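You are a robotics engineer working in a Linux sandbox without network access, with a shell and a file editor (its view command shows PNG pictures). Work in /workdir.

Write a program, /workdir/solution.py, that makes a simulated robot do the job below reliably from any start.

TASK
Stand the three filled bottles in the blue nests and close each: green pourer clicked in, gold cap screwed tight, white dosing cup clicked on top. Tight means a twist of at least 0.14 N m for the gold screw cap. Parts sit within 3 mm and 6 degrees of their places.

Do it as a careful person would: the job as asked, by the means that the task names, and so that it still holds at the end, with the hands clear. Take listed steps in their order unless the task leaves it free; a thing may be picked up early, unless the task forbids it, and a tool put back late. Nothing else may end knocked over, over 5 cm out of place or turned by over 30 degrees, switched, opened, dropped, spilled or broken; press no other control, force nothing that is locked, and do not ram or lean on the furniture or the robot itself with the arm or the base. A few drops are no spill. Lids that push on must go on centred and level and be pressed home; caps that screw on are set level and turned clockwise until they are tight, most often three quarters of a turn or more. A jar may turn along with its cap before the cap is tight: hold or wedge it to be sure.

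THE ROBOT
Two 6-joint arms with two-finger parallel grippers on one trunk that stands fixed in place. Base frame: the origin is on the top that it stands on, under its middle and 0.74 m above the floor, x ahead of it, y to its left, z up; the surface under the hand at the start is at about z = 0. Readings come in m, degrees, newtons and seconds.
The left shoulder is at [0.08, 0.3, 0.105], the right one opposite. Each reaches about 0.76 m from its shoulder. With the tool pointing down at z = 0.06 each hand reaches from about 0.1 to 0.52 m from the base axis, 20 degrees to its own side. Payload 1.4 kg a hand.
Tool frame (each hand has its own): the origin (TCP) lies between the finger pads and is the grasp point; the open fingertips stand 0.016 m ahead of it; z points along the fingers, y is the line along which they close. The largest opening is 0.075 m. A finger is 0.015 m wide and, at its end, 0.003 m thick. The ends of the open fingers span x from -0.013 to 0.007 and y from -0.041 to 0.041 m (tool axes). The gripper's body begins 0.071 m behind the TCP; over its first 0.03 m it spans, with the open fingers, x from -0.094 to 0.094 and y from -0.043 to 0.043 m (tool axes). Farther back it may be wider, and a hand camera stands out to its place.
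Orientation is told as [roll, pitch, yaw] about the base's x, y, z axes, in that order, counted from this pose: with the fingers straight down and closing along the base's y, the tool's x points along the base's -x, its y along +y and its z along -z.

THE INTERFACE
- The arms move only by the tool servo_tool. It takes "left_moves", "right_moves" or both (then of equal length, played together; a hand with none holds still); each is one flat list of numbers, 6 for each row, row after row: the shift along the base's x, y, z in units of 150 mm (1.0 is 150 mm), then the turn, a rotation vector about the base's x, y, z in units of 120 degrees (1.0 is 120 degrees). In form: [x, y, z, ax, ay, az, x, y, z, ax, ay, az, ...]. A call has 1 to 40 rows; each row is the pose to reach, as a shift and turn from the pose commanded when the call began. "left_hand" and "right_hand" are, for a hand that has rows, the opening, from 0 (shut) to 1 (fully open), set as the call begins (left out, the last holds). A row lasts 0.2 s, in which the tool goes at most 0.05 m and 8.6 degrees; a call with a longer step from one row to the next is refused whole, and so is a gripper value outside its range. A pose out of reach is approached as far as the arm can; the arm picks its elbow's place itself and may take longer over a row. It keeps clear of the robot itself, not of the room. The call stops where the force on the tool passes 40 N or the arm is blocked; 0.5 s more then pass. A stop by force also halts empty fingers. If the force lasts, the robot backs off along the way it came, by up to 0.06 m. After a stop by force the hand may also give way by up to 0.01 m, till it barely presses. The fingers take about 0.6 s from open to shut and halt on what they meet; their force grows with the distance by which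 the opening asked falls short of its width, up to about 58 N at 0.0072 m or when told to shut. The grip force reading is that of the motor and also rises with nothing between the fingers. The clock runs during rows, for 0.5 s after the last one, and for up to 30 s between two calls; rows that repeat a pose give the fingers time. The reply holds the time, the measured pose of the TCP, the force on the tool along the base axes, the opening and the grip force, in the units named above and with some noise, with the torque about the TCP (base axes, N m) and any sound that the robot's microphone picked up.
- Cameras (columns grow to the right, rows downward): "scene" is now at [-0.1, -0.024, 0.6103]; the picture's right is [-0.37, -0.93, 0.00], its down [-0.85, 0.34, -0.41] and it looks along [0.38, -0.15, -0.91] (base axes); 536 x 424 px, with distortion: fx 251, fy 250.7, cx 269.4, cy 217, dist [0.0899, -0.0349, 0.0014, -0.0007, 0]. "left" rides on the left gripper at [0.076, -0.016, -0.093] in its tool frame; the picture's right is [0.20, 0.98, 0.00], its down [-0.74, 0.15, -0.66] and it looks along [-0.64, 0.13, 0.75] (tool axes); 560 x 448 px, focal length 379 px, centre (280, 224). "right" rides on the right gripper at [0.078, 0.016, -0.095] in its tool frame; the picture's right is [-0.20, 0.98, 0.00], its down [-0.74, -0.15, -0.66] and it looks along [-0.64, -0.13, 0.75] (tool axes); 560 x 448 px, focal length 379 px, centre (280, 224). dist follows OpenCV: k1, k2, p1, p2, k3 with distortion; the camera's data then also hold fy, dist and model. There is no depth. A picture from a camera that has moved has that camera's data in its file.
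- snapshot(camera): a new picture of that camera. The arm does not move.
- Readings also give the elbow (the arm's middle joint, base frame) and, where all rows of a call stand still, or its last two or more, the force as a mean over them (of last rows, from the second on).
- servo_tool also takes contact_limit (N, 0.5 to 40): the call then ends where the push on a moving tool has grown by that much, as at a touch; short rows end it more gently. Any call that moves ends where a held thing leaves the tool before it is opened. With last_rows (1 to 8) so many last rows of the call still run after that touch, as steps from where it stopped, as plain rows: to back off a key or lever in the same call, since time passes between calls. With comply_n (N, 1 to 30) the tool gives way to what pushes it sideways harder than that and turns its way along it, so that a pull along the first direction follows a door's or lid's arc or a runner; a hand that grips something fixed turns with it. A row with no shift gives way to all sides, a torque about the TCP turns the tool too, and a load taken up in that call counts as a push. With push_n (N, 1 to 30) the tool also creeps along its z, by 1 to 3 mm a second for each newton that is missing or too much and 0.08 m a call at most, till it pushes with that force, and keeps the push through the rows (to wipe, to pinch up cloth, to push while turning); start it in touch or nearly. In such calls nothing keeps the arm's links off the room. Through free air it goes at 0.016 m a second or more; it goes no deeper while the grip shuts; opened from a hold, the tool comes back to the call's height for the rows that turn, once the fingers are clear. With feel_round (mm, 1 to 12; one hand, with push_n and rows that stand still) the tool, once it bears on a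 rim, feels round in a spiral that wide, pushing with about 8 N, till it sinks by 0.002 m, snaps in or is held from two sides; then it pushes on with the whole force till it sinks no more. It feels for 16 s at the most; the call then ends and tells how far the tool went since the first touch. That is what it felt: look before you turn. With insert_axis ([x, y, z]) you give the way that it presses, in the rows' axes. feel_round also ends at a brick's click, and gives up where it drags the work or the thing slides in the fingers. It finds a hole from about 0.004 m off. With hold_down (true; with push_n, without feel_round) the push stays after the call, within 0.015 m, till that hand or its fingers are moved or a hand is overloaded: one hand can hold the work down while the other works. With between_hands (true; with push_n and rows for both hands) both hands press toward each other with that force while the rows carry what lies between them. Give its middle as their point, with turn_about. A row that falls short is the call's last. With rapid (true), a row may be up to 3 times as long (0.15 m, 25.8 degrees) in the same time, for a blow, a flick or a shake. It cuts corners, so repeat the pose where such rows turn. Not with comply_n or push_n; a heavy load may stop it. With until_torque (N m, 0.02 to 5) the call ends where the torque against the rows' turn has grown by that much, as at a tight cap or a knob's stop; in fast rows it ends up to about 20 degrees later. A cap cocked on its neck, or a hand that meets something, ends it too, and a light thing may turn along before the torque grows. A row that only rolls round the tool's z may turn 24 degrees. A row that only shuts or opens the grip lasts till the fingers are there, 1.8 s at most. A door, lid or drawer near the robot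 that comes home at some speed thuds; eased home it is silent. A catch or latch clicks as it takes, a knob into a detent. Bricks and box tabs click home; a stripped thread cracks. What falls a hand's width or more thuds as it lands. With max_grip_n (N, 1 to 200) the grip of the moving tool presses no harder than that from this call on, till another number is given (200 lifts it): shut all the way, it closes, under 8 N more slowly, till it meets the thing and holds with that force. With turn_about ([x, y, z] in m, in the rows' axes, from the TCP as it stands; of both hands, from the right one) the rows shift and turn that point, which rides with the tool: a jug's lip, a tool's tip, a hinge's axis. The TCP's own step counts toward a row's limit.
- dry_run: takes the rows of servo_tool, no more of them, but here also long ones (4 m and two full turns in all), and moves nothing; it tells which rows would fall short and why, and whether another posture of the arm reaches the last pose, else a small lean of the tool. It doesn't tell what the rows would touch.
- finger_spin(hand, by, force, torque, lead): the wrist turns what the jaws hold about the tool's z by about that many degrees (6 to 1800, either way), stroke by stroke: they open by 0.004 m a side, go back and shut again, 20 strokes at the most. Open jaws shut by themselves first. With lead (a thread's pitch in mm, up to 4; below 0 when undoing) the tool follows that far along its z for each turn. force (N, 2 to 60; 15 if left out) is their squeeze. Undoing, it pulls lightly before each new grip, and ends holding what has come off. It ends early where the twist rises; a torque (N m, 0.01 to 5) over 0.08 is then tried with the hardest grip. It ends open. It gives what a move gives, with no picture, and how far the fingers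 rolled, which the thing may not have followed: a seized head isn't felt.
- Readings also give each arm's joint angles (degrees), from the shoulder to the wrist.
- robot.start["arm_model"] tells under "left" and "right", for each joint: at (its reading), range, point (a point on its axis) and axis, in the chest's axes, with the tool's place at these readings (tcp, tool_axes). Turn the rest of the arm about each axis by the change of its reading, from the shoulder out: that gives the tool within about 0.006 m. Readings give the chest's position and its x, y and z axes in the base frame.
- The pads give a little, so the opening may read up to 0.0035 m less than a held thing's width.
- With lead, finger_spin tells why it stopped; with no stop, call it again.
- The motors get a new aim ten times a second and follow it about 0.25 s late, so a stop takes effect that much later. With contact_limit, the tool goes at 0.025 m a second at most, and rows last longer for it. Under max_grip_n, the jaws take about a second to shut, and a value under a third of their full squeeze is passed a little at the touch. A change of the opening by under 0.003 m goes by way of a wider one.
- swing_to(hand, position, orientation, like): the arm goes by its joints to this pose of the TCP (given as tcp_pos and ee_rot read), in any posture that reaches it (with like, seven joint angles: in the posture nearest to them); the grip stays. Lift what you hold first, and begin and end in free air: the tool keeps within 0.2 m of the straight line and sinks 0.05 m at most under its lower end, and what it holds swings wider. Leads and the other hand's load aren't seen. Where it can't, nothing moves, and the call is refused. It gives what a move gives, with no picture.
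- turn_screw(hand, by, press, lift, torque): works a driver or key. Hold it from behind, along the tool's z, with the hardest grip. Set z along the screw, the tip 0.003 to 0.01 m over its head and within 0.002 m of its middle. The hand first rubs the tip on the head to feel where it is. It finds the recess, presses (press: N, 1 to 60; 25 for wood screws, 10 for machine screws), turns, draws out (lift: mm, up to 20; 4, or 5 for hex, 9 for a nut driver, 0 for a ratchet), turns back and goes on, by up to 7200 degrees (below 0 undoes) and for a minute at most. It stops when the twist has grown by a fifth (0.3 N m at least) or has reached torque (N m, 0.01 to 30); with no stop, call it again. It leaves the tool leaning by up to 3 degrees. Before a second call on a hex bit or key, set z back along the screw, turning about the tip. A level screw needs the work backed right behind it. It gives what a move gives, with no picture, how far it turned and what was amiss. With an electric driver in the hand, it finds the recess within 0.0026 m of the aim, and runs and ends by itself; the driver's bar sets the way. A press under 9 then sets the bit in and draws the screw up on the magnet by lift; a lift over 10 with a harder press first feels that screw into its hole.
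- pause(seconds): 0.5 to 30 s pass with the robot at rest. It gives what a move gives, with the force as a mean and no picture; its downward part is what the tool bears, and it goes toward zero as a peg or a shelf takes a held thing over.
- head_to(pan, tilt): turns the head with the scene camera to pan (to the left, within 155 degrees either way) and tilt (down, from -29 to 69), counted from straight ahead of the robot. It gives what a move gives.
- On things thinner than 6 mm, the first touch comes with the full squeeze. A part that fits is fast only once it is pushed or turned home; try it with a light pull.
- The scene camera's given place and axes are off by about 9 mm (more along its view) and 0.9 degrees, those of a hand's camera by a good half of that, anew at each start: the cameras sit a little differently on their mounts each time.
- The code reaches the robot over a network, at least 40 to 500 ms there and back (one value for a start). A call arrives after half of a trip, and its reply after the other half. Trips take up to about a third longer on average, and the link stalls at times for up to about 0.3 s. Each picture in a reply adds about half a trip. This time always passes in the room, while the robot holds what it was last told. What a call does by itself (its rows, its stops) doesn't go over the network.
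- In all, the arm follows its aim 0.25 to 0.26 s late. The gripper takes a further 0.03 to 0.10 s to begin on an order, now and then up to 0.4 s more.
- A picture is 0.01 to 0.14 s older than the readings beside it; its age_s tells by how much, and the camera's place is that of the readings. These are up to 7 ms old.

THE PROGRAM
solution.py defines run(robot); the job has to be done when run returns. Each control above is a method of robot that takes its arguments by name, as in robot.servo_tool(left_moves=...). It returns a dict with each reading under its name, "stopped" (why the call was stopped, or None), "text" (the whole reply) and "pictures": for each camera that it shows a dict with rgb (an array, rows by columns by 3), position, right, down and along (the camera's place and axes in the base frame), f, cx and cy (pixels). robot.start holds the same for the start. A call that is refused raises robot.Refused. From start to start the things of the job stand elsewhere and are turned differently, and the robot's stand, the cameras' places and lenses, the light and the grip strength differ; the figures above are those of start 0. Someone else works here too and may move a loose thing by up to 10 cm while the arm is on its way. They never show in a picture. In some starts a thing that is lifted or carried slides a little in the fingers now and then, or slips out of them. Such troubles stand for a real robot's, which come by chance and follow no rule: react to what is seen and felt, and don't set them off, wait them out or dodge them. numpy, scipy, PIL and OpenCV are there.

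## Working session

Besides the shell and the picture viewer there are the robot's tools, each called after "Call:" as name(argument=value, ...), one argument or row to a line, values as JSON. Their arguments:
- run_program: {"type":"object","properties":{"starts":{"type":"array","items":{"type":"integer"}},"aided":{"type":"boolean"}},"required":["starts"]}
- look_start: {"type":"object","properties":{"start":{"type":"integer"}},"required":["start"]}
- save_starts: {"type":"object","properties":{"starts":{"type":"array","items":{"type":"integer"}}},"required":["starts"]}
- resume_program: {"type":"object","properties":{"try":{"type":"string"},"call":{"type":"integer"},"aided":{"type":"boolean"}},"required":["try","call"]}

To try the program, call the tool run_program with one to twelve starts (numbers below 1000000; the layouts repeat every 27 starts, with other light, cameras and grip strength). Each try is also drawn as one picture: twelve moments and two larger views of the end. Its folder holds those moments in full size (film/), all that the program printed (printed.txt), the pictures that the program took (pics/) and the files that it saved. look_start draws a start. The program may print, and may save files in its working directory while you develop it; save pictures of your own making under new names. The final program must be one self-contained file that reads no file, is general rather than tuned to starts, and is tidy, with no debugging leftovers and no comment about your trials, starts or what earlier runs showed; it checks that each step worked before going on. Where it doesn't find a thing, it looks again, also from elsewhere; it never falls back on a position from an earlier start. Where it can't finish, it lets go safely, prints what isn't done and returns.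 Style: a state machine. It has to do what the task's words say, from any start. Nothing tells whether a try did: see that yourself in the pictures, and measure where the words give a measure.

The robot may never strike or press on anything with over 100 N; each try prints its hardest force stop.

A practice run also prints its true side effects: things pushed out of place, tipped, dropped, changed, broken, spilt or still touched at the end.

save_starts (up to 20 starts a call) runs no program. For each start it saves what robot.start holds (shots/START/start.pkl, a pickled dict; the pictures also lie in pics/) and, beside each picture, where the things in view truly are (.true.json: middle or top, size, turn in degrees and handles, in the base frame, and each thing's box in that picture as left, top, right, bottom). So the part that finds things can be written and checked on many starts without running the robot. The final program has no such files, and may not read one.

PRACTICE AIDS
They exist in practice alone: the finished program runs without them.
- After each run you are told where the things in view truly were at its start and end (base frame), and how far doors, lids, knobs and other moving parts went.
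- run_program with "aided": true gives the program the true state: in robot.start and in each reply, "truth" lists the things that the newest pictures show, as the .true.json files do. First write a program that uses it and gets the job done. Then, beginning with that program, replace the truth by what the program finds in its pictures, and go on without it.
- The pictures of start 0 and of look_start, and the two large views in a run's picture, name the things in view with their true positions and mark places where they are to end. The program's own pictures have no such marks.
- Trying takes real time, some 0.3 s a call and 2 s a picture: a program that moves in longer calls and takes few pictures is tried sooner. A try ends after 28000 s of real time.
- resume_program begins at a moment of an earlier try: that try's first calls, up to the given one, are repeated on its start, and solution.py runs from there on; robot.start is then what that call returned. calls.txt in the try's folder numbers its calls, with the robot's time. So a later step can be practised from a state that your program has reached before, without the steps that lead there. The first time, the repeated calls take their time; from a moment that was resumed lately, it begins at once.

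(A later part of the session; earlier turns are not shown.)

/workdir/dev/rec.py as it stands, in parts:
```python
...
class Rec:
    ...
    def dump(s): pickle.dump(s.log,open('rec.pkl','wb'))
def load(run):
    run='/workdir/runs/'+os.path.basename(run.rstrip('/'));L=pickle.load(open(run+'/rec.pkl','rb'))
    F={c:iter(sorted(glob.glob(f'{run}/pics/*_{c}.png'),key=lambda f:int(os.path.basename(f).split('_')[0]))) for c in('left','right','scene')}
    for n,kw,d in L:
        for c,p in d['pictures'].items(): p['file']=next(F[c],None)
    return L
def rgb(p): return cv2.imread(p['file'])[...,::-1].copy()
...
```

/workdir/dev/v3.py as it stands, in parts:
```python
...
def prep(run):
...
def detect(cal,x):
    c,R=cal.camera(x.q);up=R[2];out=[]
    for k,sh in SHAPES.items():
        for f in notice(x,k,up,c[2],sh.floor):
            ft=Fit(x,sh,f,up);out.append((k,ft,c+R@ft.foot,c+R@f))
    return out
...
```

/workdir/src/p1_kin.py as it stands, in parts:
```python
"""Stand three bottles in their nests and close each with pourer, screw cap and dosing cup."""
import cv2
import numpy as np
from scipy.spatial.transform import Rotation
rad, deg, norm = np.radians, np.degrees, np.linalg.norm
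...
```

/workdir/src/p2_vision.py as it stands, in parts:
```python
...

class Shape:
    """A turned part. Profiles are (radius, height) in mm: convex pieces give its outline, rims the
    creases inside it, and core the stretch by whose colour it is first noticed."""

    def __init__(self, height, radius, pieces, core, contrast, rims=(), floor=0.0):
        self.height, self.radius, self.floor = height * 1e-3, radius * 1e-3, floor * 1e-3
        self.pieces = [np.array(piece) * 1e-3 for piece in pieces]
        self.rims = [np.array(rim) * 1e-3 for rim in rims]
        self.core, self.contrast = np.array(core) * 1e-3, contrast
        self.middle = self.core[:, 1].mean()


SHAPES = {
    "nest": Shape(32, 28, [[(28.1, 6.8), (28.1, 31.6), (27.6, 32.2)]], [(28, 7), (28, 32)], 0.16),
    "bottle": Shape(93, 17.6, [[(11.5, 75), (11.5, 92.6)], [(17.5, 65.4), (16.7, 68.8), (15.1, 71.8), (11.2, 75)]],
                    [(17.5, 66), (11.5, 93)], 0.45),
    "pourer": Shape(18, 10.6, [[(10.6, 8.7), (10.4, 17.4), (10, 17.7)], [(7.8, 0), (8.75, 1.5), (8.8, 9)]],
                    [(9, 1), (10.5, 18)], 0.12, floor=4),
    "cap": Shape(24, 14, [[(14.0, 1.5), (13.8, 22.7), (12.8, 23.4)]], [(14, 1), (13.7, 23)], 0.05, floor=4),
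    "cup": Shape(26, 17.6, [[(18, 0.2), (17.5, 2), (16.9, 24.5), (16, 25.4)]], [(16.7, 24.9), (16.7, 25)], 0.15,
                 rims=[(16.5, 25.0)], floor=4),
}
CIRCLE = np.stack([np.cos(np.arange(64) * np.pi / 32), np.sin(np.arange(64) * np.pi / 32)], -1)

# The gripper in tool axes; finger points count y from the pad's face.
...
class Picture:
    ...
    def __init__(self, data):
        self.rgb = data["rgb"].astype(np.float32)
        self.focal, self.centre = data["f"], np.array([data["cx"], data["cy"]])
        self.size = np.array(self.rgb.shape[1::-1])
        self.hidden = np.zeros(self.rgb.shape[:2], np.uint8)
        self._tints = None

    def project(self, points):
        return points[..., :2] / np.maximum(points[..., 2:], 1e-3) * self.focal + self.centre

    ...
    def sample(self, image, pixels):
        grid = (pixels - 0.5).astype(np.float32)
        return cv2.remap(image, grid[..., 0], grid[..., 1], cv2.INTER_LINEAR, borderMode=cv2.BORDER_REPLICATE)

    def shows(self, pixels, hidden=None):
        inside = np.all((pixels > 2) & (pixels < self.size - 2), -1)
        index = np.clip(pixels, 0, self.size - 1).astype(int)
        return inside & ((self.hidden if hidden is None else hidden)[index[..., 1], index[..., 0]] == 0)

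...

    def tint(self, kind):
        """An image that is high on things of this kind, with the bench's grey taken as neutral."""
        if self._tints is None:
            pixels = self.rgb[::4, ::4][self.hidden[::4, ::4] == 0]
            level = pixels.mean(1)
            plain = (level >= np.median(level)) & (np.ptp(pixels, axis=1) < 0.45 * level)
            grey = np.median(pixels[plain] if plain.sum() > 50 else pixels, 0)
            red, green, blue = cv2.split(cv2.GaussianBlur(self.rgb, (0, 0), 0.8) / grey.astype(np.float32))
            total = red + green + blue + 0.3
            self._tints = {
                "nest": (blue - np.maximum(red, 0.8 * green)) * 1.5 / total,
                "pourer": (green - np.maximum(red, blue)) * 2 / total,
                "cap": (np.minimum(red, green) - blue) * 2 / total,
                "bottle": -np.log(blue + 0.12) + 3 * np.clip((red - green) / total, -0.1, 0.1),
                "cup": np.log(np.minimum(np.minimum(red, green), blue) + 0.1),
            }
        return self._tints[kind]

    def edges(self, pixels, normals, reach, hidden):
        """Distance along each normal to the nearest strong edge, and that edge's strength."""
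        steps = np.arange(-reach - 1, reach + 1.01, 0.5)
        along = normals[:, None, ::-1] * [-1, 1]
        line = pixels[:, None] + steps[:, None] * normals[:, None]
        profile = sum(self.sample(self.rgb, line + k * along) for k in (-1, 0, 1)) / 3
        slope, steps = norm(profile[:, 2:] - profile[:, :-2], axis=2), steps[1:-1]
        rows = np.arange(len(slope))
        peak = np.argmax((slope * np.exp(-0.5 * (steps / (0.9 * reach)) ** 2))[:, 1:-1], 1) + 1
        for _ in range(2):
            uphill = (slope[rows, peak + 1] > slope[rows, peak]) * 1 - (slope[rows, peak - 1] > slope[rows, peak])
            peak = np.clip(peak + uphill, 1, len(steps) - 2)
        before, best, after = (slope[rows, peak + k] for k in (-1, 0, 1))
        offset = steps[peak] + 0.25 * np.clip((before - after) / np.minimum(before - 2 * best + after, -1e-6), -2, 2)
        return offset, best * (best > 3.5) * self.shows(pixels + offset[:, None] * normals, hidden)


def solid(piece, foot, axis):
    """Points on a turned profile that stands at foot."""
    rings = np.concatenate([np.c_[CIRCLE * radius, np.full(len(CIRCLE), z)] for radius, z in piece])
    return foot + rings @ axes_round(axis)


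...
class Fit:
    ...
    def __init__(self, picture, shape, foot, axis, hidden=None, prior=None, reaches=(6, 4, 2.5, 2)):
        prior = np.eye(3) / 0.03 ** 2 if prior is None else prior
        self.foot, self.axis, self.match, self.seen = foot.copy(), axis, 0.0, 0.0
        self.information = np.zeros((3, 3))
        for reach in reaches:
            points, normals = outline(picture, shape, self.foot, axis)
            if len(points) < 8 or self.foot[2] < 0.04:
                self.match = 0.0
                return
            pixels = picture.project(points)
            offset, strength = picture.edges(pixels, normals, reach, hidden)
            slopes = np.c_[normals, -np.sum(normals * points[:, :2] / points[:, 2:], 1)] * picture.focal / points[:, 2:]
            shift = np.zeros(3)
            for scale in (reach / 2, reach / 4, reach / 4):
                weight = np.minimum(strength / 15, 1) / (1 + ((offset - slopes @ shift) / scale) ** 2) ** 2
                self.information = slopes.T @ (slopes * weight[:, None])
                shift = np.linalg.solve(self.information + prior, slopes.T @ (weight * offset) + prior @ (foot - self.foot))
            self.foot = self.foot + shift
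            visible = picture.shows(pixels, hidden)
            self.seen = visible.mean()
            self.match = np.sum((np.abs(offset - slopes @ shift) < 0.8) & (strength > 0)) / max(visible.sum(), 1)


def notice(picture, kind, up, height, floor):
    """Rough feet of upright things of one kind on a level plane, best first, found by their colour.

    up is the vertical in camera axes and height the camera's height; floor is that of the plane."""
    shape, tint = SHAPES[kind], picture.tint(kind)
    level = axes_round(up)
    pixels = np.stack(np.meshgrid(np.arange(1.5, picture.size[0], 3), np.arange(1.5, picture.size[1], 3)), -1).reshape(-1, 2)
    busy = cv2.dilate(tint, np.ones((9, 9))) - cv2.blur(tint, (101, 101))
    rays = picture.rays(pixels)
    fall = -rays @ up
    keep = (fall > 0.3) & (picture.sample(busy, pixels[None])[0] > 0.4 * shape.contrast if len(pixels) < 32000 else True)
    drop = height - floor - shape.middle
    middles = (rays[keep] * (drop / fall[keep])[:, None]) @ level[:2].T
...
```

View /workdir/dev/m0.png

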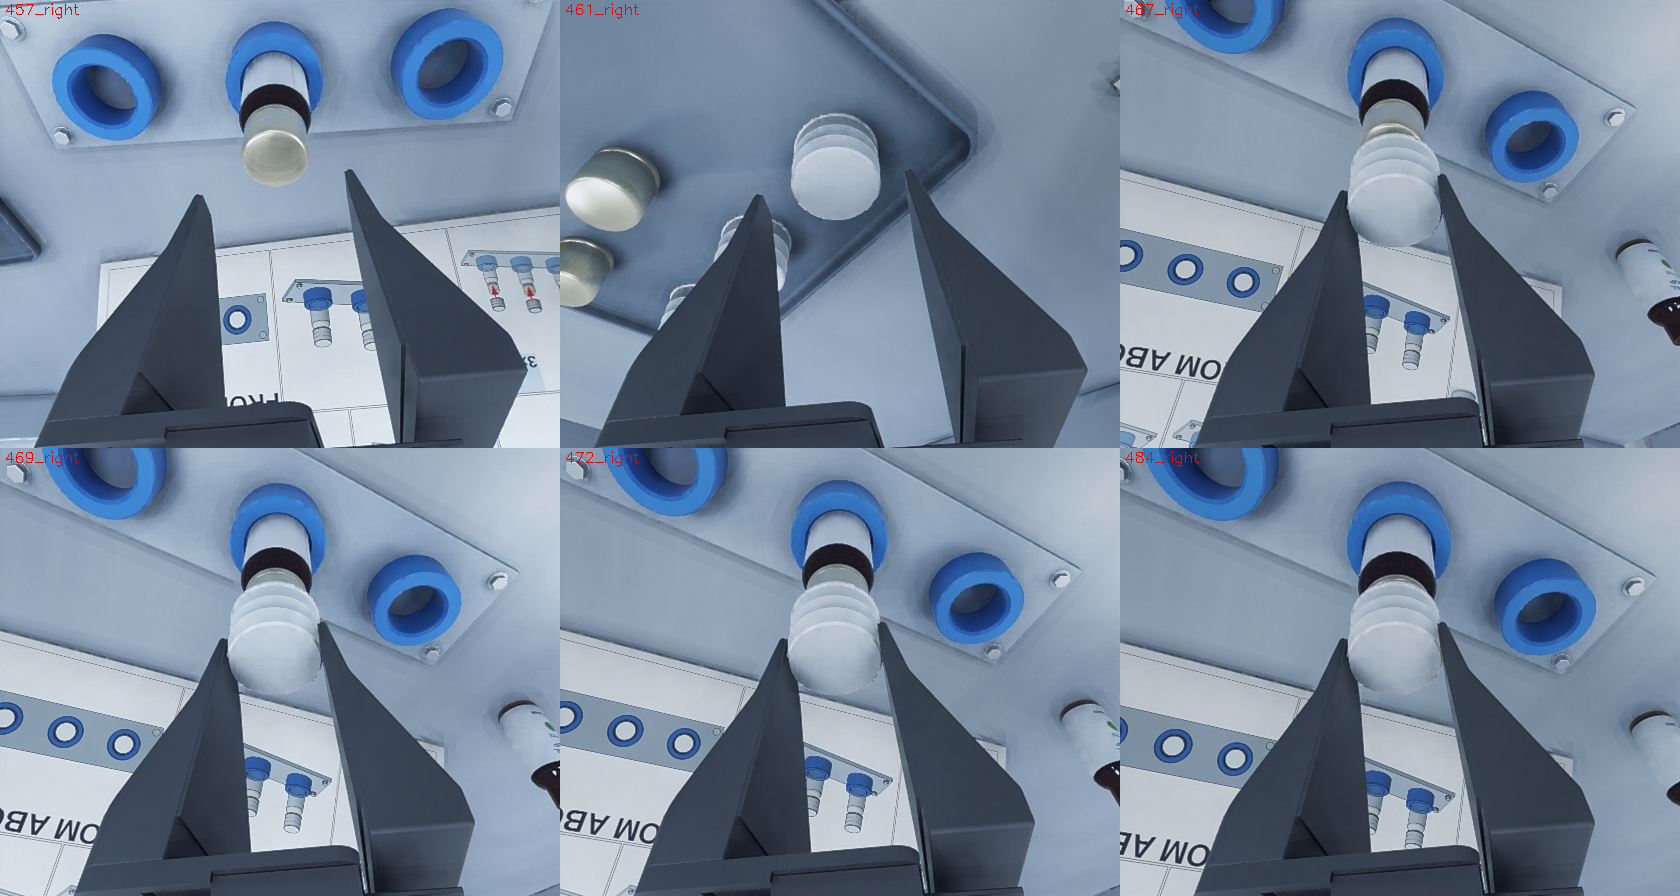

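```bash
cd /workdir; python - <<'E'
import re
s=open('src/p2_vision.py').read()
old=s[s.index('class Shape:'):s.index('CIRCLE =')]
new='''class Shape:
    """A turned part. Profiles are (radius, height) in mm: convex pieces give its outline, rims the creases
    inside it, and core the stretch by whose colour it is known. mix weighs the colours for its edges."""

    def __init__(self, kind, pieces, core, contrast, mix, rims=(), floor=0.0):
        self.kind, self.contrast, self.mix, self.floor = kind, contrast, np.array(mix, np.float32), floor * 1e-3
        self.pieces = [np.array(piece) * 1e-3 for piece in pieces]
        self.rims = [np.array(rim) * 1e-3 for rim in rims]
        self.core = np.array(core) * 1e-3
        self.middle = self.core[:, 1].mean()
        self.radius, self.height = np.concatenate(self.pieces).max(0)


NECK = [[(11.5, 75), (11.5, 92.6)], [(17.5, 65.4), (16.7, 68.8), (15.1, 71.8), (11.2, 75)]]
SHAPES = {shape.kind: shape for shape in (
    Shape("nest", [[(28.1, 6.8), (28.1, 31.6), (27.6, 32.2)]], [(28, 7), (28, 32)], 0.16, [(-1.2, 0, 1.2), (0.2, 0.2, 0)]),
    Shape("bottle", NECK, [(17.5, 66), (11.5, 93)], 0.45, [(0, 0.7, 0.7)]),
    Shape("pourer", [[(10.6, 8.7), (10.4, 17.4), (10, 17.7)], [(7.8, 0), (8.75, 1.5), (8.8, 9)]],
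          [(9, 1), (10.5, 18)], 0.12, [(-1.2, 2, -0.8)], floor=4),
    Shape("cap", [[(14.0, 1.5), (13.8, 22.7), (12.8, 23.4)]], [(14, 1), (13.7, 23)], 0.05,
          [(1.6, 0.8, -2.2), (0.15, 0.15, 0.15)], floor=4),
    Shape("cup", [[(18, 0.2), (17.5, 2), (16.9, 24.5), (16, 25.4)]], [(16.7, 18), (16.7, 25)], 0.15,
          [(0.7, 0.6, 0.4)], rims=[(16.5, 25.0)], floor=4))}
'''
s=s.replace(old,new)
old=s[s.index('    def tint(self'):s.index('        steps = np.arange(-reach')]
new='''    @cached_property
    def balanced(self):
        """The colours with the bench's grey taken as 1."""
        pixels = self.rgb[::4, ::4][self.hidden[::4, ::4] == 0]
        level = pixels.mean(1)
        plain = (level >= np.median(level)) & (np.ptp(pixels, axis=1) < 0.45 * level)
        return self.rgb / np.maximum(np.median(pixels[plain] if plain.sum() > 50 else pixels, 0), 10)

    @cached_property
    def tints(self):
        """For each kind, an image that is high on things of that kind."""
        red, green, blue = cv2.split(cv2.GaussianBlur(self.balanced, (0, 0), 0.8))
        total = red + green + blue + 0.3
        return {"nest": (blue - np.maximum(red, 0.8 * green)) * 1.5 / total,
                "pourer": (green - np.maximum(red, blue)) * 2 / total,
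                "cap": (np.minimum(red, green) - blue) * 2 / total,
                "bottle": -np.log(blue + 0.12) + 3 * np.clip((red - green) / total, -0.1, 0.1),
                "cup": np.log(np.minimum(np.minimum(red, green), blue) + 0.1)}

    def edges(self, pixels, normals, reach, mix, hidden):
        """Distance along each normal to the nearest strong edge, and that edge's strength."""
'''
s=s.replace(old,new)
s=s.replace("        self._tints = None\n","")
s=s.replace("profile = sum(self.sample(self.rgb, line + k * along) for k in (-1, 0, 1)) / 3","profile = sum(self.sample(self.balanced, line + k * along) for k in (-1, 0, 1)) @ mix.T * 55")
s=s.replace("picture.edges(pixels, normals, reach, hidden)","picture.edges(pixels, normals, reach, shape.mix, hidden)")
s=s.replace("picture.tint(kind)","picture.tints[kind]")
open('src/p2_vision.py','w').write(s)
s=open('src/p1_kin.py').read()
s=s.replace('import cv2\n','from functools import cached_property\n\nimport cv2\n',1)
open('src/p1_kin.py','w').write(s)
E
cd dev; cat > v5.py <<'E'
from v3 import *
import glob,pickle
from multiprocessing import Pool
RUNS=['018_start15','018_start25']+[f'019_start{i}' for i in(1,3,5,8,16,20,22,26)]
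def one(run):
    cal,P,T,op=prep(run);out=[]
    for i,x in enumerate(P):
        for k,ft,W,W0 in detect(cal,x):
            sh=SHAPES[k];pts=solid(sh.core*[.75,1],ft.foot,ft.axis)
            if k=='nest':pts=solid(np.array([[.023,.032]]),ft.foot,ft.axis)
            px=x.project(pts);px=px[x.shows(px)]
            if len(px)<5:continue
            t={kk:np.median(x.sample(x.tints[kk],px[None])) for kk in SHAPES}
            col=np.median(x.sample(x.balanced,px[None])[0],0)
            out.append(dict(run=run,i=i,k=k,W=W,W0=W0,match=ft.match,seen=ft.seen,t=t,col=col,q=x.q,foot=ft.foot,info=ft.information))
    return cal,T,out
if __name__=='__main__':
    pickle.dump(Pool(2).map(one,RUNS),open('v5.pkl','wb'))
E
export OMP_NUM_THREADS=1; time python v5.py; cat > v6.py <<'E'
from v3 import *
import pickle
D=pickle.load(open('v5.pkl','rb'));A=[]
for cal,T,out in D:
    N=[o['W0'] for o in out if o['k']=='nest' and o['match']>.8 and abs(o['W'][2])<.02 and o['t']['nest']>.12]
    for o in out:
        c=[np.array(t) for t,k in T.items() if k==o['k']] if o['k']!='nest' else N
        o['true']=min(norm(o['W0'][:2]-t[:2]) for t in c)<.028;A.append(o)
for k in SHAPES:
    for tr in(True,False):
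        B=[o for o in A if o['k']==k and o['true']==tr and (tr or (o['match']>.5 and abs(o['W'][2])<.035))]
        if not B:continue
        f=np.array([[o['match'],o['seen'],o['W'][2]*1e2,*o['t'].values(),*o['col']] for o in B])
        print(k,tr,len(B),'match seen z(cm)',list(SHAPES),'rgb');print(np.percentile(f,[2,10,50,90,98],0))
E
python v6.py
```

```text
nest True 163 match seen z(cm) ['nest', 'bottle', 'pourer', 'cap', 'cup'] rgb
[[ 0.1   0.48 -1.75  0.12 -0.54 -0.32 -0.59 -0.98  0.27  0.49  0.77]
 [ 0.19  0.59 -0.96  0.21 -0.51 -0.29 -0.57 -0.85  0.33  0.58  0.85]
 [ 0.97  0.88 -0.2   0.26 -0.42 -0.23 -0.49 -0.67  0.41  0.74  1.02]
 [ 1.    1.    0.24  0.3  -0.15 -0.16 -0.33 -0.48  0.52  0.82  1.12]
 [ 1.    1.    0.85  0.32 -0.01 -0.09 -0.16 -0.34  0.61  0.85  1.15]]
bottle True 112 match seen z(cm) ['nest', 'bottle', 'pourer', 'cap', 'cup'] rgb
[[ 0.63  0.39 -1.86 -0.22  0.9  -0.22 -0.06 -1.47  0.19  0.13  0.15]
 [ 0.71  0.54 -1.11 -0.13  1.15 -0.17 -0.05 -1.35  0.21  0.15  0.16]
 [ 0.86  1.   -0.42 -0.08  1.36 -0.12 -0.01 -1.25  0.29  0.21  0.19]
 [ 0.98  1.    0.13 -0.04  1.44 -0.09  0.04 -0.99  0.38  0.3   0.27]
 [ 1.    1.    0.58 -0.    1.48 -0.06  0.08 -0.84  0.45  0.34  0.35]]
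bottle False 159 match seen z(cm) ['nest', 'bottle', 'pourer', 'cap', 'cup'] rgb
[[ 0.51  0.28 -1.96 -0.09 -0.1  -0.35 -0.58 -1.29  0.18  0.2   0.19]
 [ 0.53  0.31 -1.2   0.05 -0.04 -0.3  -0.53 -1.17  0.22  0.26  0.29]
 [ 0.59  0.64 -0.16  0.09  0.34 -0.11 -0.12 -0.96  0.28  0.34  0.51]
 [ 0.72  1.    0.27  0.3   0.82 -0.04 -0.06 -0.71  0.39  0.5   0.7 ]
 [ 0.9   1.    1.19  0.34  1.33 -0.02 -0.   -0.52  0.5   0.64  0.78]]
pourer True 166 match seen z(cm) ['nest', 'bottle', 'pourer', 'cap', 'cup'] rgb
[[ 0.78  0.46 -0.87 -0.09  0.05  0.13 -0.22 -1.27  0.17  0.4   0.29]
 [ 0.9   0.72 -0.52 -0.07  0.1   0.16 -0.21 -1.21  0.19  0.44  0.31]
 [ 0.98  1.    0.2  -0.04  0.27  0.2  -0.18 -0.95  0.26  0.64  0.42]
 [ 1.    1.    0.65 -0.01  0.51  0.24 -0.16 -0.76  0.35  0.8   0.53]
 [ 1.    1.    0.83  0.01  0.56  0.28 -0.15 -0.64  0.41  0.85  0.58]]
pourer False 15 match seen z(cm) ['nest', 'bottle', 'pourer', 'cap', 'cup'] rgb
[[ 0.92  0.65 -1.48 -0.07  0.15  0.13 -0.21 -1.31  0.17  0.39  0.28]
 [ 0.94  0.89 -1.39 -0.05  0.25  0.14 -0.21 -1.21  0.18  0.45  0.3 ]
 [ 1.    1.    0.6  -0.04  0.41  0.2  -0.2  -1.07  0.21  0.51  0.36]
 [ 1.    1.    0.89 -0.    0.5   0.23 -0.17 -0.94  0.29  0.69  0.46]
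 [ 1.    1.    1.09  0.    0.6   0.24 -0.17 -0.85  0.32  0.8   0.52]]
cap True 202 match seen z(cm) ['nest', 'bottle', 'pourer', 'cap', 'cup'] rgb
[[ 0.41  0.49 -0.4  -0.1  -0.14 -0.05  0.02 -0.43  0.57  0.61  0.55]
 [ 0.75  0.69  0.01 -0.08 -0.07 -0.04  0.02 -0.28  0.75  0.74  0.66]
 [ 0.86  1.    0.54 -0.05  0.07 -0.02  0.05 -0.05  1.    0.96  0.85]
 [ 0.94  1.    1.07 -0.02  0.27 -0.    0.07  0.1   1.19  1.14  1.01]
 [ 1.    1.    1.28 -0.01  0.37  0.01  0.09  0.15  1.28  1.18  1.07]]
cap False 153 match seen z(cm) ['nest', 'bottle', 'pourer', 'cap', 'cup'] rgb
[[ 0.51  0.37 -2.08 -0.25 -0.27 -0.25 -0.44 -1.37  0.22  0.17  0.16]
 [ 0.52  0.47 -1.15 -0.12 -0.22 -0.18 -0.07 -1.29  0.29  0.22  0.18]
 [ 0.59  1.    1.22 -0.02  0.   -0.02  0.01 -0.03  0.94  0.93  0.89]
 [ 0.82  1.    3.14  0.05  1.46 -0.01  0.06  0.22  1.21  1.19  1.17]
 [ 0.93  1.    3.47  0.25  1.53 -0.    0.11  0.26  1.3   1.25  1.2 ]]
cup True 204 match seen z(cm) ['nest', 'bottle', 'pourer', 'cap', 'cup'] rgb
[[ 0.37  0.43 -0.48 -0.05 -0.31 -0.04 -0.03 -0.18  0.73  0.75  0.78]
 [ 0.68  0.55 -0.09 -0.04 -0.26 -0.03  0.01  0.11  1.06  1.04  1.02]
 [ 0.82  1.    0.31 -0.02 -0.19 -0.01  0.02  0.19  1.17  1.14  1.11]
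 [ 0.98  1.    0.97 -0.01 -0.11 -0.    0.03  0.26  1.32  1.26  1.2 ]
 [ 1.    1.    1.4   0.02  0.06 -0.    0.04  0.33  1.45  1.37  1.3 ]]
cup False 99 match seen z(cm) ['nest', 'bottle', 'pourer', 'cap', 'cup'] rgb
[[ 0.51  0.38 -3.48 -0.1  -0.31 -0.22 -0.44 -0.79  0.35  0.44  0.53]
 [ 0.52  0.47 -3.12 -0.08 -0.17 -0.13 -0.22 -0.68  0.41  0.5   0.6 ]
 [ 0.58  0.86 -0.5  -0.   -0.01 -0.03 -0.   -0.04  0.94  0.92  0.88]
 [ 0.7   1.    1.06  0.16  0.24 -0.01  0.07  0.13  1.24  1.16  1.04]
 [ 0.88  1.    1.95  0.25  0.32 -0.    0.09  0.23  1.3   1.21  1.17]]
real	0m30.068s
user	0m46.366s
sys	0m2.469s
```

```bash
cd /workdir; grep -v '^ *$' runs/015_start0/printed.txt | cut -c1-220 | head -50; cat dev/lib1.py | head -70; cat dev/e4.py | head -60
```

```text
back [ 196.4 -201.3  108.6] [0.1, 0.6, 65.8] dq [-0.4 -0.4  0.2 -0.4 -0.2 -0.6] F [0.  0.4 0. ] T [-0.03, 0.03, -0.01] cap [0.196, -0.201, 0.101] 0 bot 40.0 0 rel 167.0 
press [  0.   0. -30.] [ 194.6 -201.2  104.9] [0.9, 1.0, 65.9] dq [-0.3  2.3  4.3 -7.  -2.7 -0.4] F [-0.4  1.5 28.5] T [-0.08, 0.09, -0.03] cap [0.195, -0.2, 0.101] 0 bot 40.0 0 rel 167.0 
turn [ 196.2 -200.8  105.9] [0.5, 0.9, 52.2] dq [-0.3  2.4  4.4 -7.4 -1.3  0.9] F [-2.1  2.2 26.2] T [-0.15, 0.16, 0.16] cap [0.195, -0.201, 0.101] 1 bot 26.0 0 rel 166.0 
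turn [ 197.1 -201.2  105.6] [0.1, 0.9, 37.3] dq [-0.4  2.4  4.3 -7.4 -0.   1. ] F [ 0.2  1.3 25.9] T [-0.04, 0.14, 0.1] cap [0.195, -0.201, 0.101] 0 bot 11.0 0 rel 166.0 
turn [ 197.9 -201.9  105.3] [-0.2, 1.2, 22.3] dq [-0.1  2.   4.6 -7.3  1.5  1.2] F [ 0.5  1.2 26.2] T [-0.03, 0.08, 0.1] cap [0.195, -0.201, 0.101] 0 bot -4.0 0 rel 166.0 
turn [ 197.5 -202.6  105.2] [-0.7, 1.1, 7.2] dq [-0.2  1.9  4.6 -7.   2.8  1. ] F [ 0.8  1.6 25.6] T [0.02, 0.09, 0.09] cap [0.195, -0.201, 0.101] 0 bot -19.0 0 rel 166.0 
back [ 196.9 -201.5  107.4] [0.3, 0.4, 65.8] dq [ 0.  -0.4  0.1 -0.1  0.1 -0.2] F [0.5 0.6 0.7] T [-0.01, -0.01, 0.01] cap [0.196, -0.201, 0.101] 0 bot -21.0 1 rel 167.0 
press [  0.   6. -20.] [ 194.4 -194.8  106.5] [-0.1, 1.7, 65.9] dq [  0.4   2.4   1.7 -10.7  -5.5   0.4] F [-2.  -6.4 19.8] T [-0.03, 0.1, -0.02] cap [0.195, -0.197, 0.102] 2 bot -21.0 2 rel 167.0 
turn [ 195.4 -194.5  107.1] [-0.8, 2.4, 52.4] dq [ -0.1   1.6   2.3 -11.2  -5.1   1.9] F [-1.3 -3.7 18. ] T [-0.15, 0.07, 0.07] cap [0.195, -0.196, 0.102] 2 bot -34.0 2 rel 167.0 
turn [ 195.6 -194.6  107.1] [-1.4, 2.0, 37.5] dq [ -0.    1.7   2.3 -10.8  -4.3   2.2] F [-0.3 -3.7 17.2] T [-0.15, 0.11, 0.08] cap [0.194, -0.197, 0.102] 2 bot -49.0 2 rel 167.0 
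turn [ 196.6 -194.9  107.3] [-2.0, 1.7, 22.2] dq [ -0.    1.3   2.6 -10.4  -3.6   2.2] F [-0.1 -3.6 19. ] T [-0.11, 0.08, 0.06] cap [0.194, -0.196, 0.102] 2 bot -65.0 2 rel 166.0 
turn [ 196.8 -195.3  107.2] [-2.3, 1.1, 7.0] dq [ 0.2  1.2  2.6 -9.6 -2.8  2.4] F [ 0.7 -2.6 18.9] T [-0.15, 0.13, 0.09] cap [0.194, -0.197, 0.102] 2 bot -80.0 2 rel 166.0 
back [ 196.3 -202.   107.3] [0.2, 0.4, 65.9] dq [-0.1 -0.2 -0.2 -0.   0.  -0.2] F [ 0.2  0.4 -0.3] T [-0.03, 0.06, -0.01] cap [0.196, -0.201, 0.101] 0 bot -81.0 0 rel 167.0 
press [  6.   0. -20.] [ 200.6 -199.9  106.8] [2.0, 1.4, 65.6] dq [ -1.2   1.9   1.9 -11.5   1.6  -2.7] F [-7.  -0.2 18.2] T [0.04, 0.04, -0.04] cap [0.198, -0.2, 0.102] 2 bot -82.0 2 rel 166.0 
turn [ 201.4 -200.   106.6] [2.1, 1.6, 52.4] dq [ -1.    2.    1.8 -12.1   2.8  -0.5] F [-6.7  0.4 17.4] T [-0.02, 0.21, 0.13] cap [0.198, -0.2, 0.102] 2 bot -95.0 2 rel 166.0 
turn [ 202.1 -200.8  106.5] [1.8, 2.2, 37.2] dq [ -0.5   1.7   1.9 -12.5   3.8  -0. ] F [-4.   0.6 17.1] T [-0.04, 0.25, 0.04] cap [0.199, -0.2, 0.102] 2 bot -110.0 3 rel 166.0 
turn [ 202.4 -201.   106.4] [1.1, 2.6, 22.2] dq [ -0.6   1.5   1.9 -12.7   4.4   0.4] F [-4.1  2.4 16.5] T [0.0, 0.27, 0.09] cap [0.198, -0.2, 0.102] 2 bot -125.0 2 rel 166.0 
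turn [ 202.9 -201.   106.4] [0.3, 2.9, 7.1] dq [ -0.5   1.3   2.  -12.7   5.2   1. ] F [-4.   1.1 17.2] T [-0.04, 0.2, 0.13] cap [0.199, -0.2, 0.102] 2 bot -140.0 2 rel 166.0 
back [ 196.8 -201.2  108. ] [0.2, 0.4, 65.9] dq [-0.2 -0.5  0.2 -0.2  0.  -0.3] F [ 1.4 -0.7 -0.8] T [-0.04, 0.0, 0.05] cap [0.196, -0.2, 0.102] 0 bot -141.0 0 rel 167.0 
press [  0.  10. -20.] [ 194.9 -191.5  107.4] [0.1, 1.4, 66.0] dq [  0.5   2.    1.8 -14.4  -7.9   0.6] F [ -1.9 -10.2  20.9] T [-0.18, 0.0, 0.02] cap [0.195, -0.195, 0.102] 4 bot -141.0 4 rel 167.0 
turn [ 196.  -191.7  107.6] [-0.3, 1.6, 52.6] dq [  0.2   1.6   2.  -14.4  -7.4   2.6] F [-1.4 -9.3 18.6] T [0.0, -0.08, 0.3] cap [0.196, -0.195, 0.102] 4 bot -145.0 4 rel 176.0 
turn [ 197.3 -191.9  107.7] [-0.9, 1.5, 37.2] dq [  0.4   1.5   2.2 -13.9  -6.8   2.8] F [-1.4 -5.4 18.9] T [-0.38, 0.02, 0.14] cap [0.196, -0.195, 0.102] 4 bot -158.0 4 rel 178.0 
turn [ 198.3 -192.6  107.5] [-1.5, 1.1, 22.0] dq [  0.6   1.4   2.3 -13.1  -6.4   3.2] F [-1.  -6.7 19.7] T [-0.36, -0.02, 0.12] cap [0.197, -0.195, 0.102] 3 bot -173.0 3 rel 178.0 
turn [ 198.5 -193.7  107.4] [-2.0, 0.5, 7.3] dq [  0.4   1.4   2.3 -12.1  -6.1   3.5] F [ 0.7 -6.2 19.4] T [-0.32, 0.0, 0.16] cap [0.196, -0.196, 0.102] 3 bot 172.0 3 rel 178.0 
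back [ 196.9 -200.7  108.2] [0.6, 0.3, 65.8] dq [ 0.1 -0.6  0.4 -0.3  0.4 -0.1] F [ 0.3  0.2 -0.6] T [0.0, 0.04, -0.02] cap [0.196, -0.201, 0.101] 1 bot 170.0 1 rel 178.0 
press [ 10.   0. -20.] [ 201.9 -199.2  107.1] [2.1, 0.8, 65.6] dq [ -1.1   2.    1.4 -15.5   4.4  -3.3] F [-10.4   0.3  20.8] T [-0.02, 0.31, -0.08] cap [0.198, -0.201, 0.102] 2 bot 171.0 2 rel 179.0 
turn [ 203.  -199.1  107.8] [2.2, 1.2, 52.3] dq [ -1.    1.8   1.6 -16.3   5.3  -1.1] F [-8.4  0.5 20.5] T [-0.05, 0.38, 0.08] cap [0.199, -0.201, 0.102] 2 bot 157.0 2 rel 178.0 
turn [ 204.  -199.6  107.4] [1.8, 1.8, 36.9] dq [ -0.7   1.7   1.6 -16.9   5.9  -0.7] F [-7.8  1.1 19.7] T [-0.02, 0.44, 0.08] cap [0.198, -0.201, 0.102] 2 bot 142.0 2 rel 178.0 
turn [ 204.5 -199.7  107.2] [1.0, 2.2, 22.3] dq [ -1.    1.3   1.8 -17.2   6.3   0.1] F [-8.6  0.7 18.9] T [-0.03, 0.43, 0.1] cap [0.199, -0.2, 0.102] 2 bot 128.0 3 rel 179.0 
turn [ 206.4 -200.   107.2] [0.5, 2.2, 6.8] dq [ -0.5   1.2   1.9 -17.1   6.9   0.8] F [-5.9  0.  18.4] T [-0.01, 0.41, 0.13] cap [0.2, -0.2, 0.102] 3 bot 112.0 3 rel 178.0 
back [ 197.2 -201.   107.9] [0.3, 0.4, 65.9] dq [-0.1 -0.6  0.2 -0.2  0.1 -0.2] F [-0.2  1.3 -0.2] T [-0.01, -0.01, 0.0] cap [0.196, -0.201, 0.101] 0 bot 111.0 0 rel 178.0 
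press [  0. -14. -20.] [ 194.5 -211.6  107. ] [1.1, -0.1, 66.1] dq [-1.3  1.5  4.4  7.4  7.8 -1.4] F [-0.4 11.3 19.2] T [0.55, -0.05, 0.01] cap [0.194, -0.207, 0.102] 4 bot 112.0 5 rel 178.0 
turn [ 194.7 -211.2  106.9] [1.7, -0.1, 55.7] dq [-1.8  1.7  4.3  6.1  9.8  2. ] F [-0.4 12.7 19.5] T [-0.2, 0.26, 0.5] cap [0.194, -0.206, 0.102] 5 bot 103.0 5 rel 179.0 
turn [ 194.5 -210.9  107.2] [1.6, 0.2, 39.5] dq [-1.8  1.6  4.2  5.1 11.   0. ] F [ 0.6 11.9 18.4] T [0.3, 0.27, 0.46] cap [0.193, -0.206, 0.102] 5 bot 87.0 5 rel 179.0 
turn [ 195.3 -210.6  106.9] [1.7, 0.8, 22.7] dq [-1.1  1.2  4.3  4.2 12.7 -1.5] F [-0.6 11.2 18.4] T [0.61, 0.04, 0.05] cap [0.193, -0.206, 0.102] 4 bot 69.0 4 rel 178.0 
turn [ 195.2 -210.3  106.6] [1.5, 1.1, 8.6] dq [-1.3  1.2  4.2  3.7 13.9 -1.1] F [ 1.2 12.8 19.2] T [0.36, 0.26, 0.27] cap [0.192, -0.205, 0.102] 4 bot 55.0 4 rel 178.0 
from vis0 import *
from f1 import tip,ray
SH.update({'pourer':[[(10.6,8.7),(10.4,17.4),(10,17.7)],[(7.8,0),(8.75,1.5),(8.8,9)]],'cap':[[(13.7,2),(13.8,22.7),(12.8,23.4)],[(13.5,1),(14.2,2.5)]],'cup':[[(17.55,2),(16.9,24.5),(16,25.4)],[(18,.2),(17,1.2)]],
 'nest':[[(28.1,6.8),(28.1,31.6),(27.6,32.2)]],'bottle':[[(11.5,75),(11.5,92.3)],[(16,0),(17.5,2.5),(17.65,65.4),(16.7,68.8),(15.1,71.8),(11.2,75)]],'neck':[[(11.5,75),(11.5,92.3)],[(17.6,60),(17.65,65.4),(16.7,68.8),(15.1,71.8),(11.2,75)]]})
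th,MR,Mt=pickle.load(open('/workdir/dev/th0.pkl','rb'))
CR=rv(th[6:9])@MR
ra,rb=ray((169.9,199.25),CR),ray((382.5,164.),CR);l=np.linalg.lstsq(np.c_[-ra,rb],[0,.0775,0],rcond=None)[0]
Ct=np.array([.0067,0,.016])-(ra*l[0]+rb*l[1])/2
FING=np.array([(6.7,0,16),(6.7,3,16),(-4,0,16),(8.2,7,-12),(8,22.5,-48.7),(8,22.5,-70),(9,0,-70),(-52,0,-70)])*1e-3
class CArm(Arm):
    def cam(s,q):
        p,T=s.k.fk(q+th[:6]+np.r_[0,th[12]*np.sin(q[1]),th[13]*np.sin(q[1]+q[2]),th[14]*np.sin(q[1]+q[2]+q[3]),0,0]);return T@CR,p+T@(Mt+th[9:12])
    def true(s,q=None):
        if q is None:q=s.k.ik(s.p,s.R,s.q)[0]
        R,t=s.cam(q);T=R@CR.T;return t-T@Ct,T
    def read_for(s,p,R):
        a,B=np.array(p,float),R
        for i in range(3):
            q,ok=s.k.ik(a,B);t,T=s.true(q);a=a+p-t;B=R@T.T@B
        return a,B
    def rows(s,poses,**kw):
        d=Arm.rows(s,poses,**kw)
        if d['stopped'] or 'out of reach' in d['text'] or 'push_n' in kw: s.sync();s.extra()
        return d
    def sync(s): s.cp,s.cR=s.p.copy(),s.R.copy()
    def goj(s,p,R,**kw): return s.joint(*s.read_for(p,R),**kw)
    def gol(s,p,R,**kw): return s.line(*s.read_for(p,R),**kw)
    def fine(s,p,R,n=4,tol=.0005):
        for i in range(n):
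            t,T=s.true();e=p-t;w=lg(R@T.T);print('   fine',(e*1e3).round(1),np.degrees(w).round(1))
            if np.abs(e[:2]).max()<tol and abs(e[2])<3*tol:break
            s.line(s.cp+e,rv(w)@s.cR)
    def tshow(s,tag=''):
        t,T=s.true();d=s.d;h=s.h;print(f"{tag} true={(t*1e3).round(1)} z={T[:,2].round(3)} c-p={((s.cp-s.p)*1e3).round(1)} F={s.f} T={d[h+'_wrist_torque']} op={s.open} g={d[h+'_gripper_force']} stop={d['stopped']}",flush=True)
    def view(s):
        d=s.snap();p=d['pictures'][s.h];R,t=campose(p);T=R@MR.T;q,_=s.k.ik(t-T@Mt,T,s.q);R,t=s.cam(q)
        mask=np.zeros((448,560),np.uint8)
        for g in (1,-1):
            P=((FING+[0,s.open/2,0])*[1,g,1]-Ct)@CR;cv2.fillConvexPoly(mask,cv2.convexHull(pr(P).astype(np.int32)),1)
        return dict(R=R,t=t,img=p['rgb'].astype(np.float32),mask=cv2.dilate(mask,np.ones((7,7),np.uint8)),tool=s.true(q),truth=d.get('truth'))
def locate(v,kind,X,axis=(0,0,1),R=24,tag=''):
    a=v['R'].T@np.array(axis,float);Xc=v['R'].T@(np.array(X)-v['t']);L,n,m,F=outline(SH[kind],Xc,a);off,sc=slide(grads(v['img']),pr(Xc+L@F.T),n,R);Xc=Xc+np.r_[off*Xc[2]/379.3,0]
    f=fit(v['img'],SH[kind],Xc,a,v['mask']);W=v['R']@f['X']+v['t'];mid=W+np.array(axis)*SH[kind][0][-1][1]*.7e-3;r=mid-v['t'];P=W+r*(X[2]-W[2])/r[2]
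    print('  locate',tag,kind,'size',(W*1e3).round(1),'plane',(P*1e3).round(1),'q',round(f['q'],2),'in tool',(v['tool'][1].T@(W-v['tool'][0])*1e3).round(1));return P,W
def truth(v,word):
    t=v['truth'];t=t['things'] if isinstance(t,dict) else t
    print('  truth',[(x['centre'],x['yaw'],x['tilt']) for x in t if word in x['name']])
import sys;sys.path.insert(0,'/workdir/dev')
from lib1 import *
def tr(a,word,near):
    t=a.snap()['truth'];t=t['things'] if isinstance(t,dict) else t
    x=min((x for x in t if word in x['name']),key=lambda x:np.linalg.norm(np.array(x['centre'])-near));print('  truth',word,x['centre'],x['yaw'],x['tilt'],x['foot_top_z']);return np.array(x['centre'])
def pick(a,kind,X,R,h,look,force,op):
    a.goj(X+[0,0,look],R,hand=op);v=a.view();X,_=locate(v,kind,X)
    a.gol(X+[0,0,h+.012],R);v=a.view();X,_=locate(v,kind,X)
    a.gol(X+[0,0,h],R);a.fine(X+[0,0,h],R,2)
    a.grip(0,max_grip_n=force);a.grip(0);a.tshow('gripped')
    a.gol(np.r_[X[:2],.125 if kind=='bottle' else .145],R)
def align(a,word,goal):
    for i in range(4):
        e=goal-tr(a,word,a.p)
        if np.abs(e[:2]).max()<.0006 and abs(e[2])<.002:break
        a.line(a.cp+e)
def run(robot):
    a=CArm(robot,'right');a.line(a.cp+[0,0,.02])
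    N=np.array([.194,-.2005,0]);RN=down(36)
    a.goj(N+[0,0,.13],RN)
    pick(a,'bottle',np.array([.100,.071,0]),down(84),.058,.11,30,1)
    a.goj(N+[0,0,.115],RN);align(a,'bottle',N+[0,0,.086])
    for i in range(8):
        a.line(a.cp-[0,0,.005],step=.005);a.tshow('down');a.extra()
    tr(a,'bottle',a.p);a.grip(.7);a.extra();a.line(a.cp+[0,0,.08]);B=tr(a,'bottle',a.p);B[2]+=.0465
    pick(a,'pourer',np.array([.178,-.485,.004]),down(-57),.028,.08,30,.5)
    a.goj(B+[0,0,.045],RN);align(a,'pourer',B+[0,0,.012]);a.snap('scene')
    for i in range(20):
        a.line(a.cp-[0,0,.002],step=.005);a.tshow('down');a.extra()
        if a.f[2]>25:break
    tr(a,'pourer',a.p);tr(a,'bottle',a.p)
    a.line(a.cp+[0,0,a.p[2]-a.cp[2]]);a.grip(.6);a.extra();a.line(a.cp+[0,0,.03]);tr(a,'pourer',a.p)
    dump()
```

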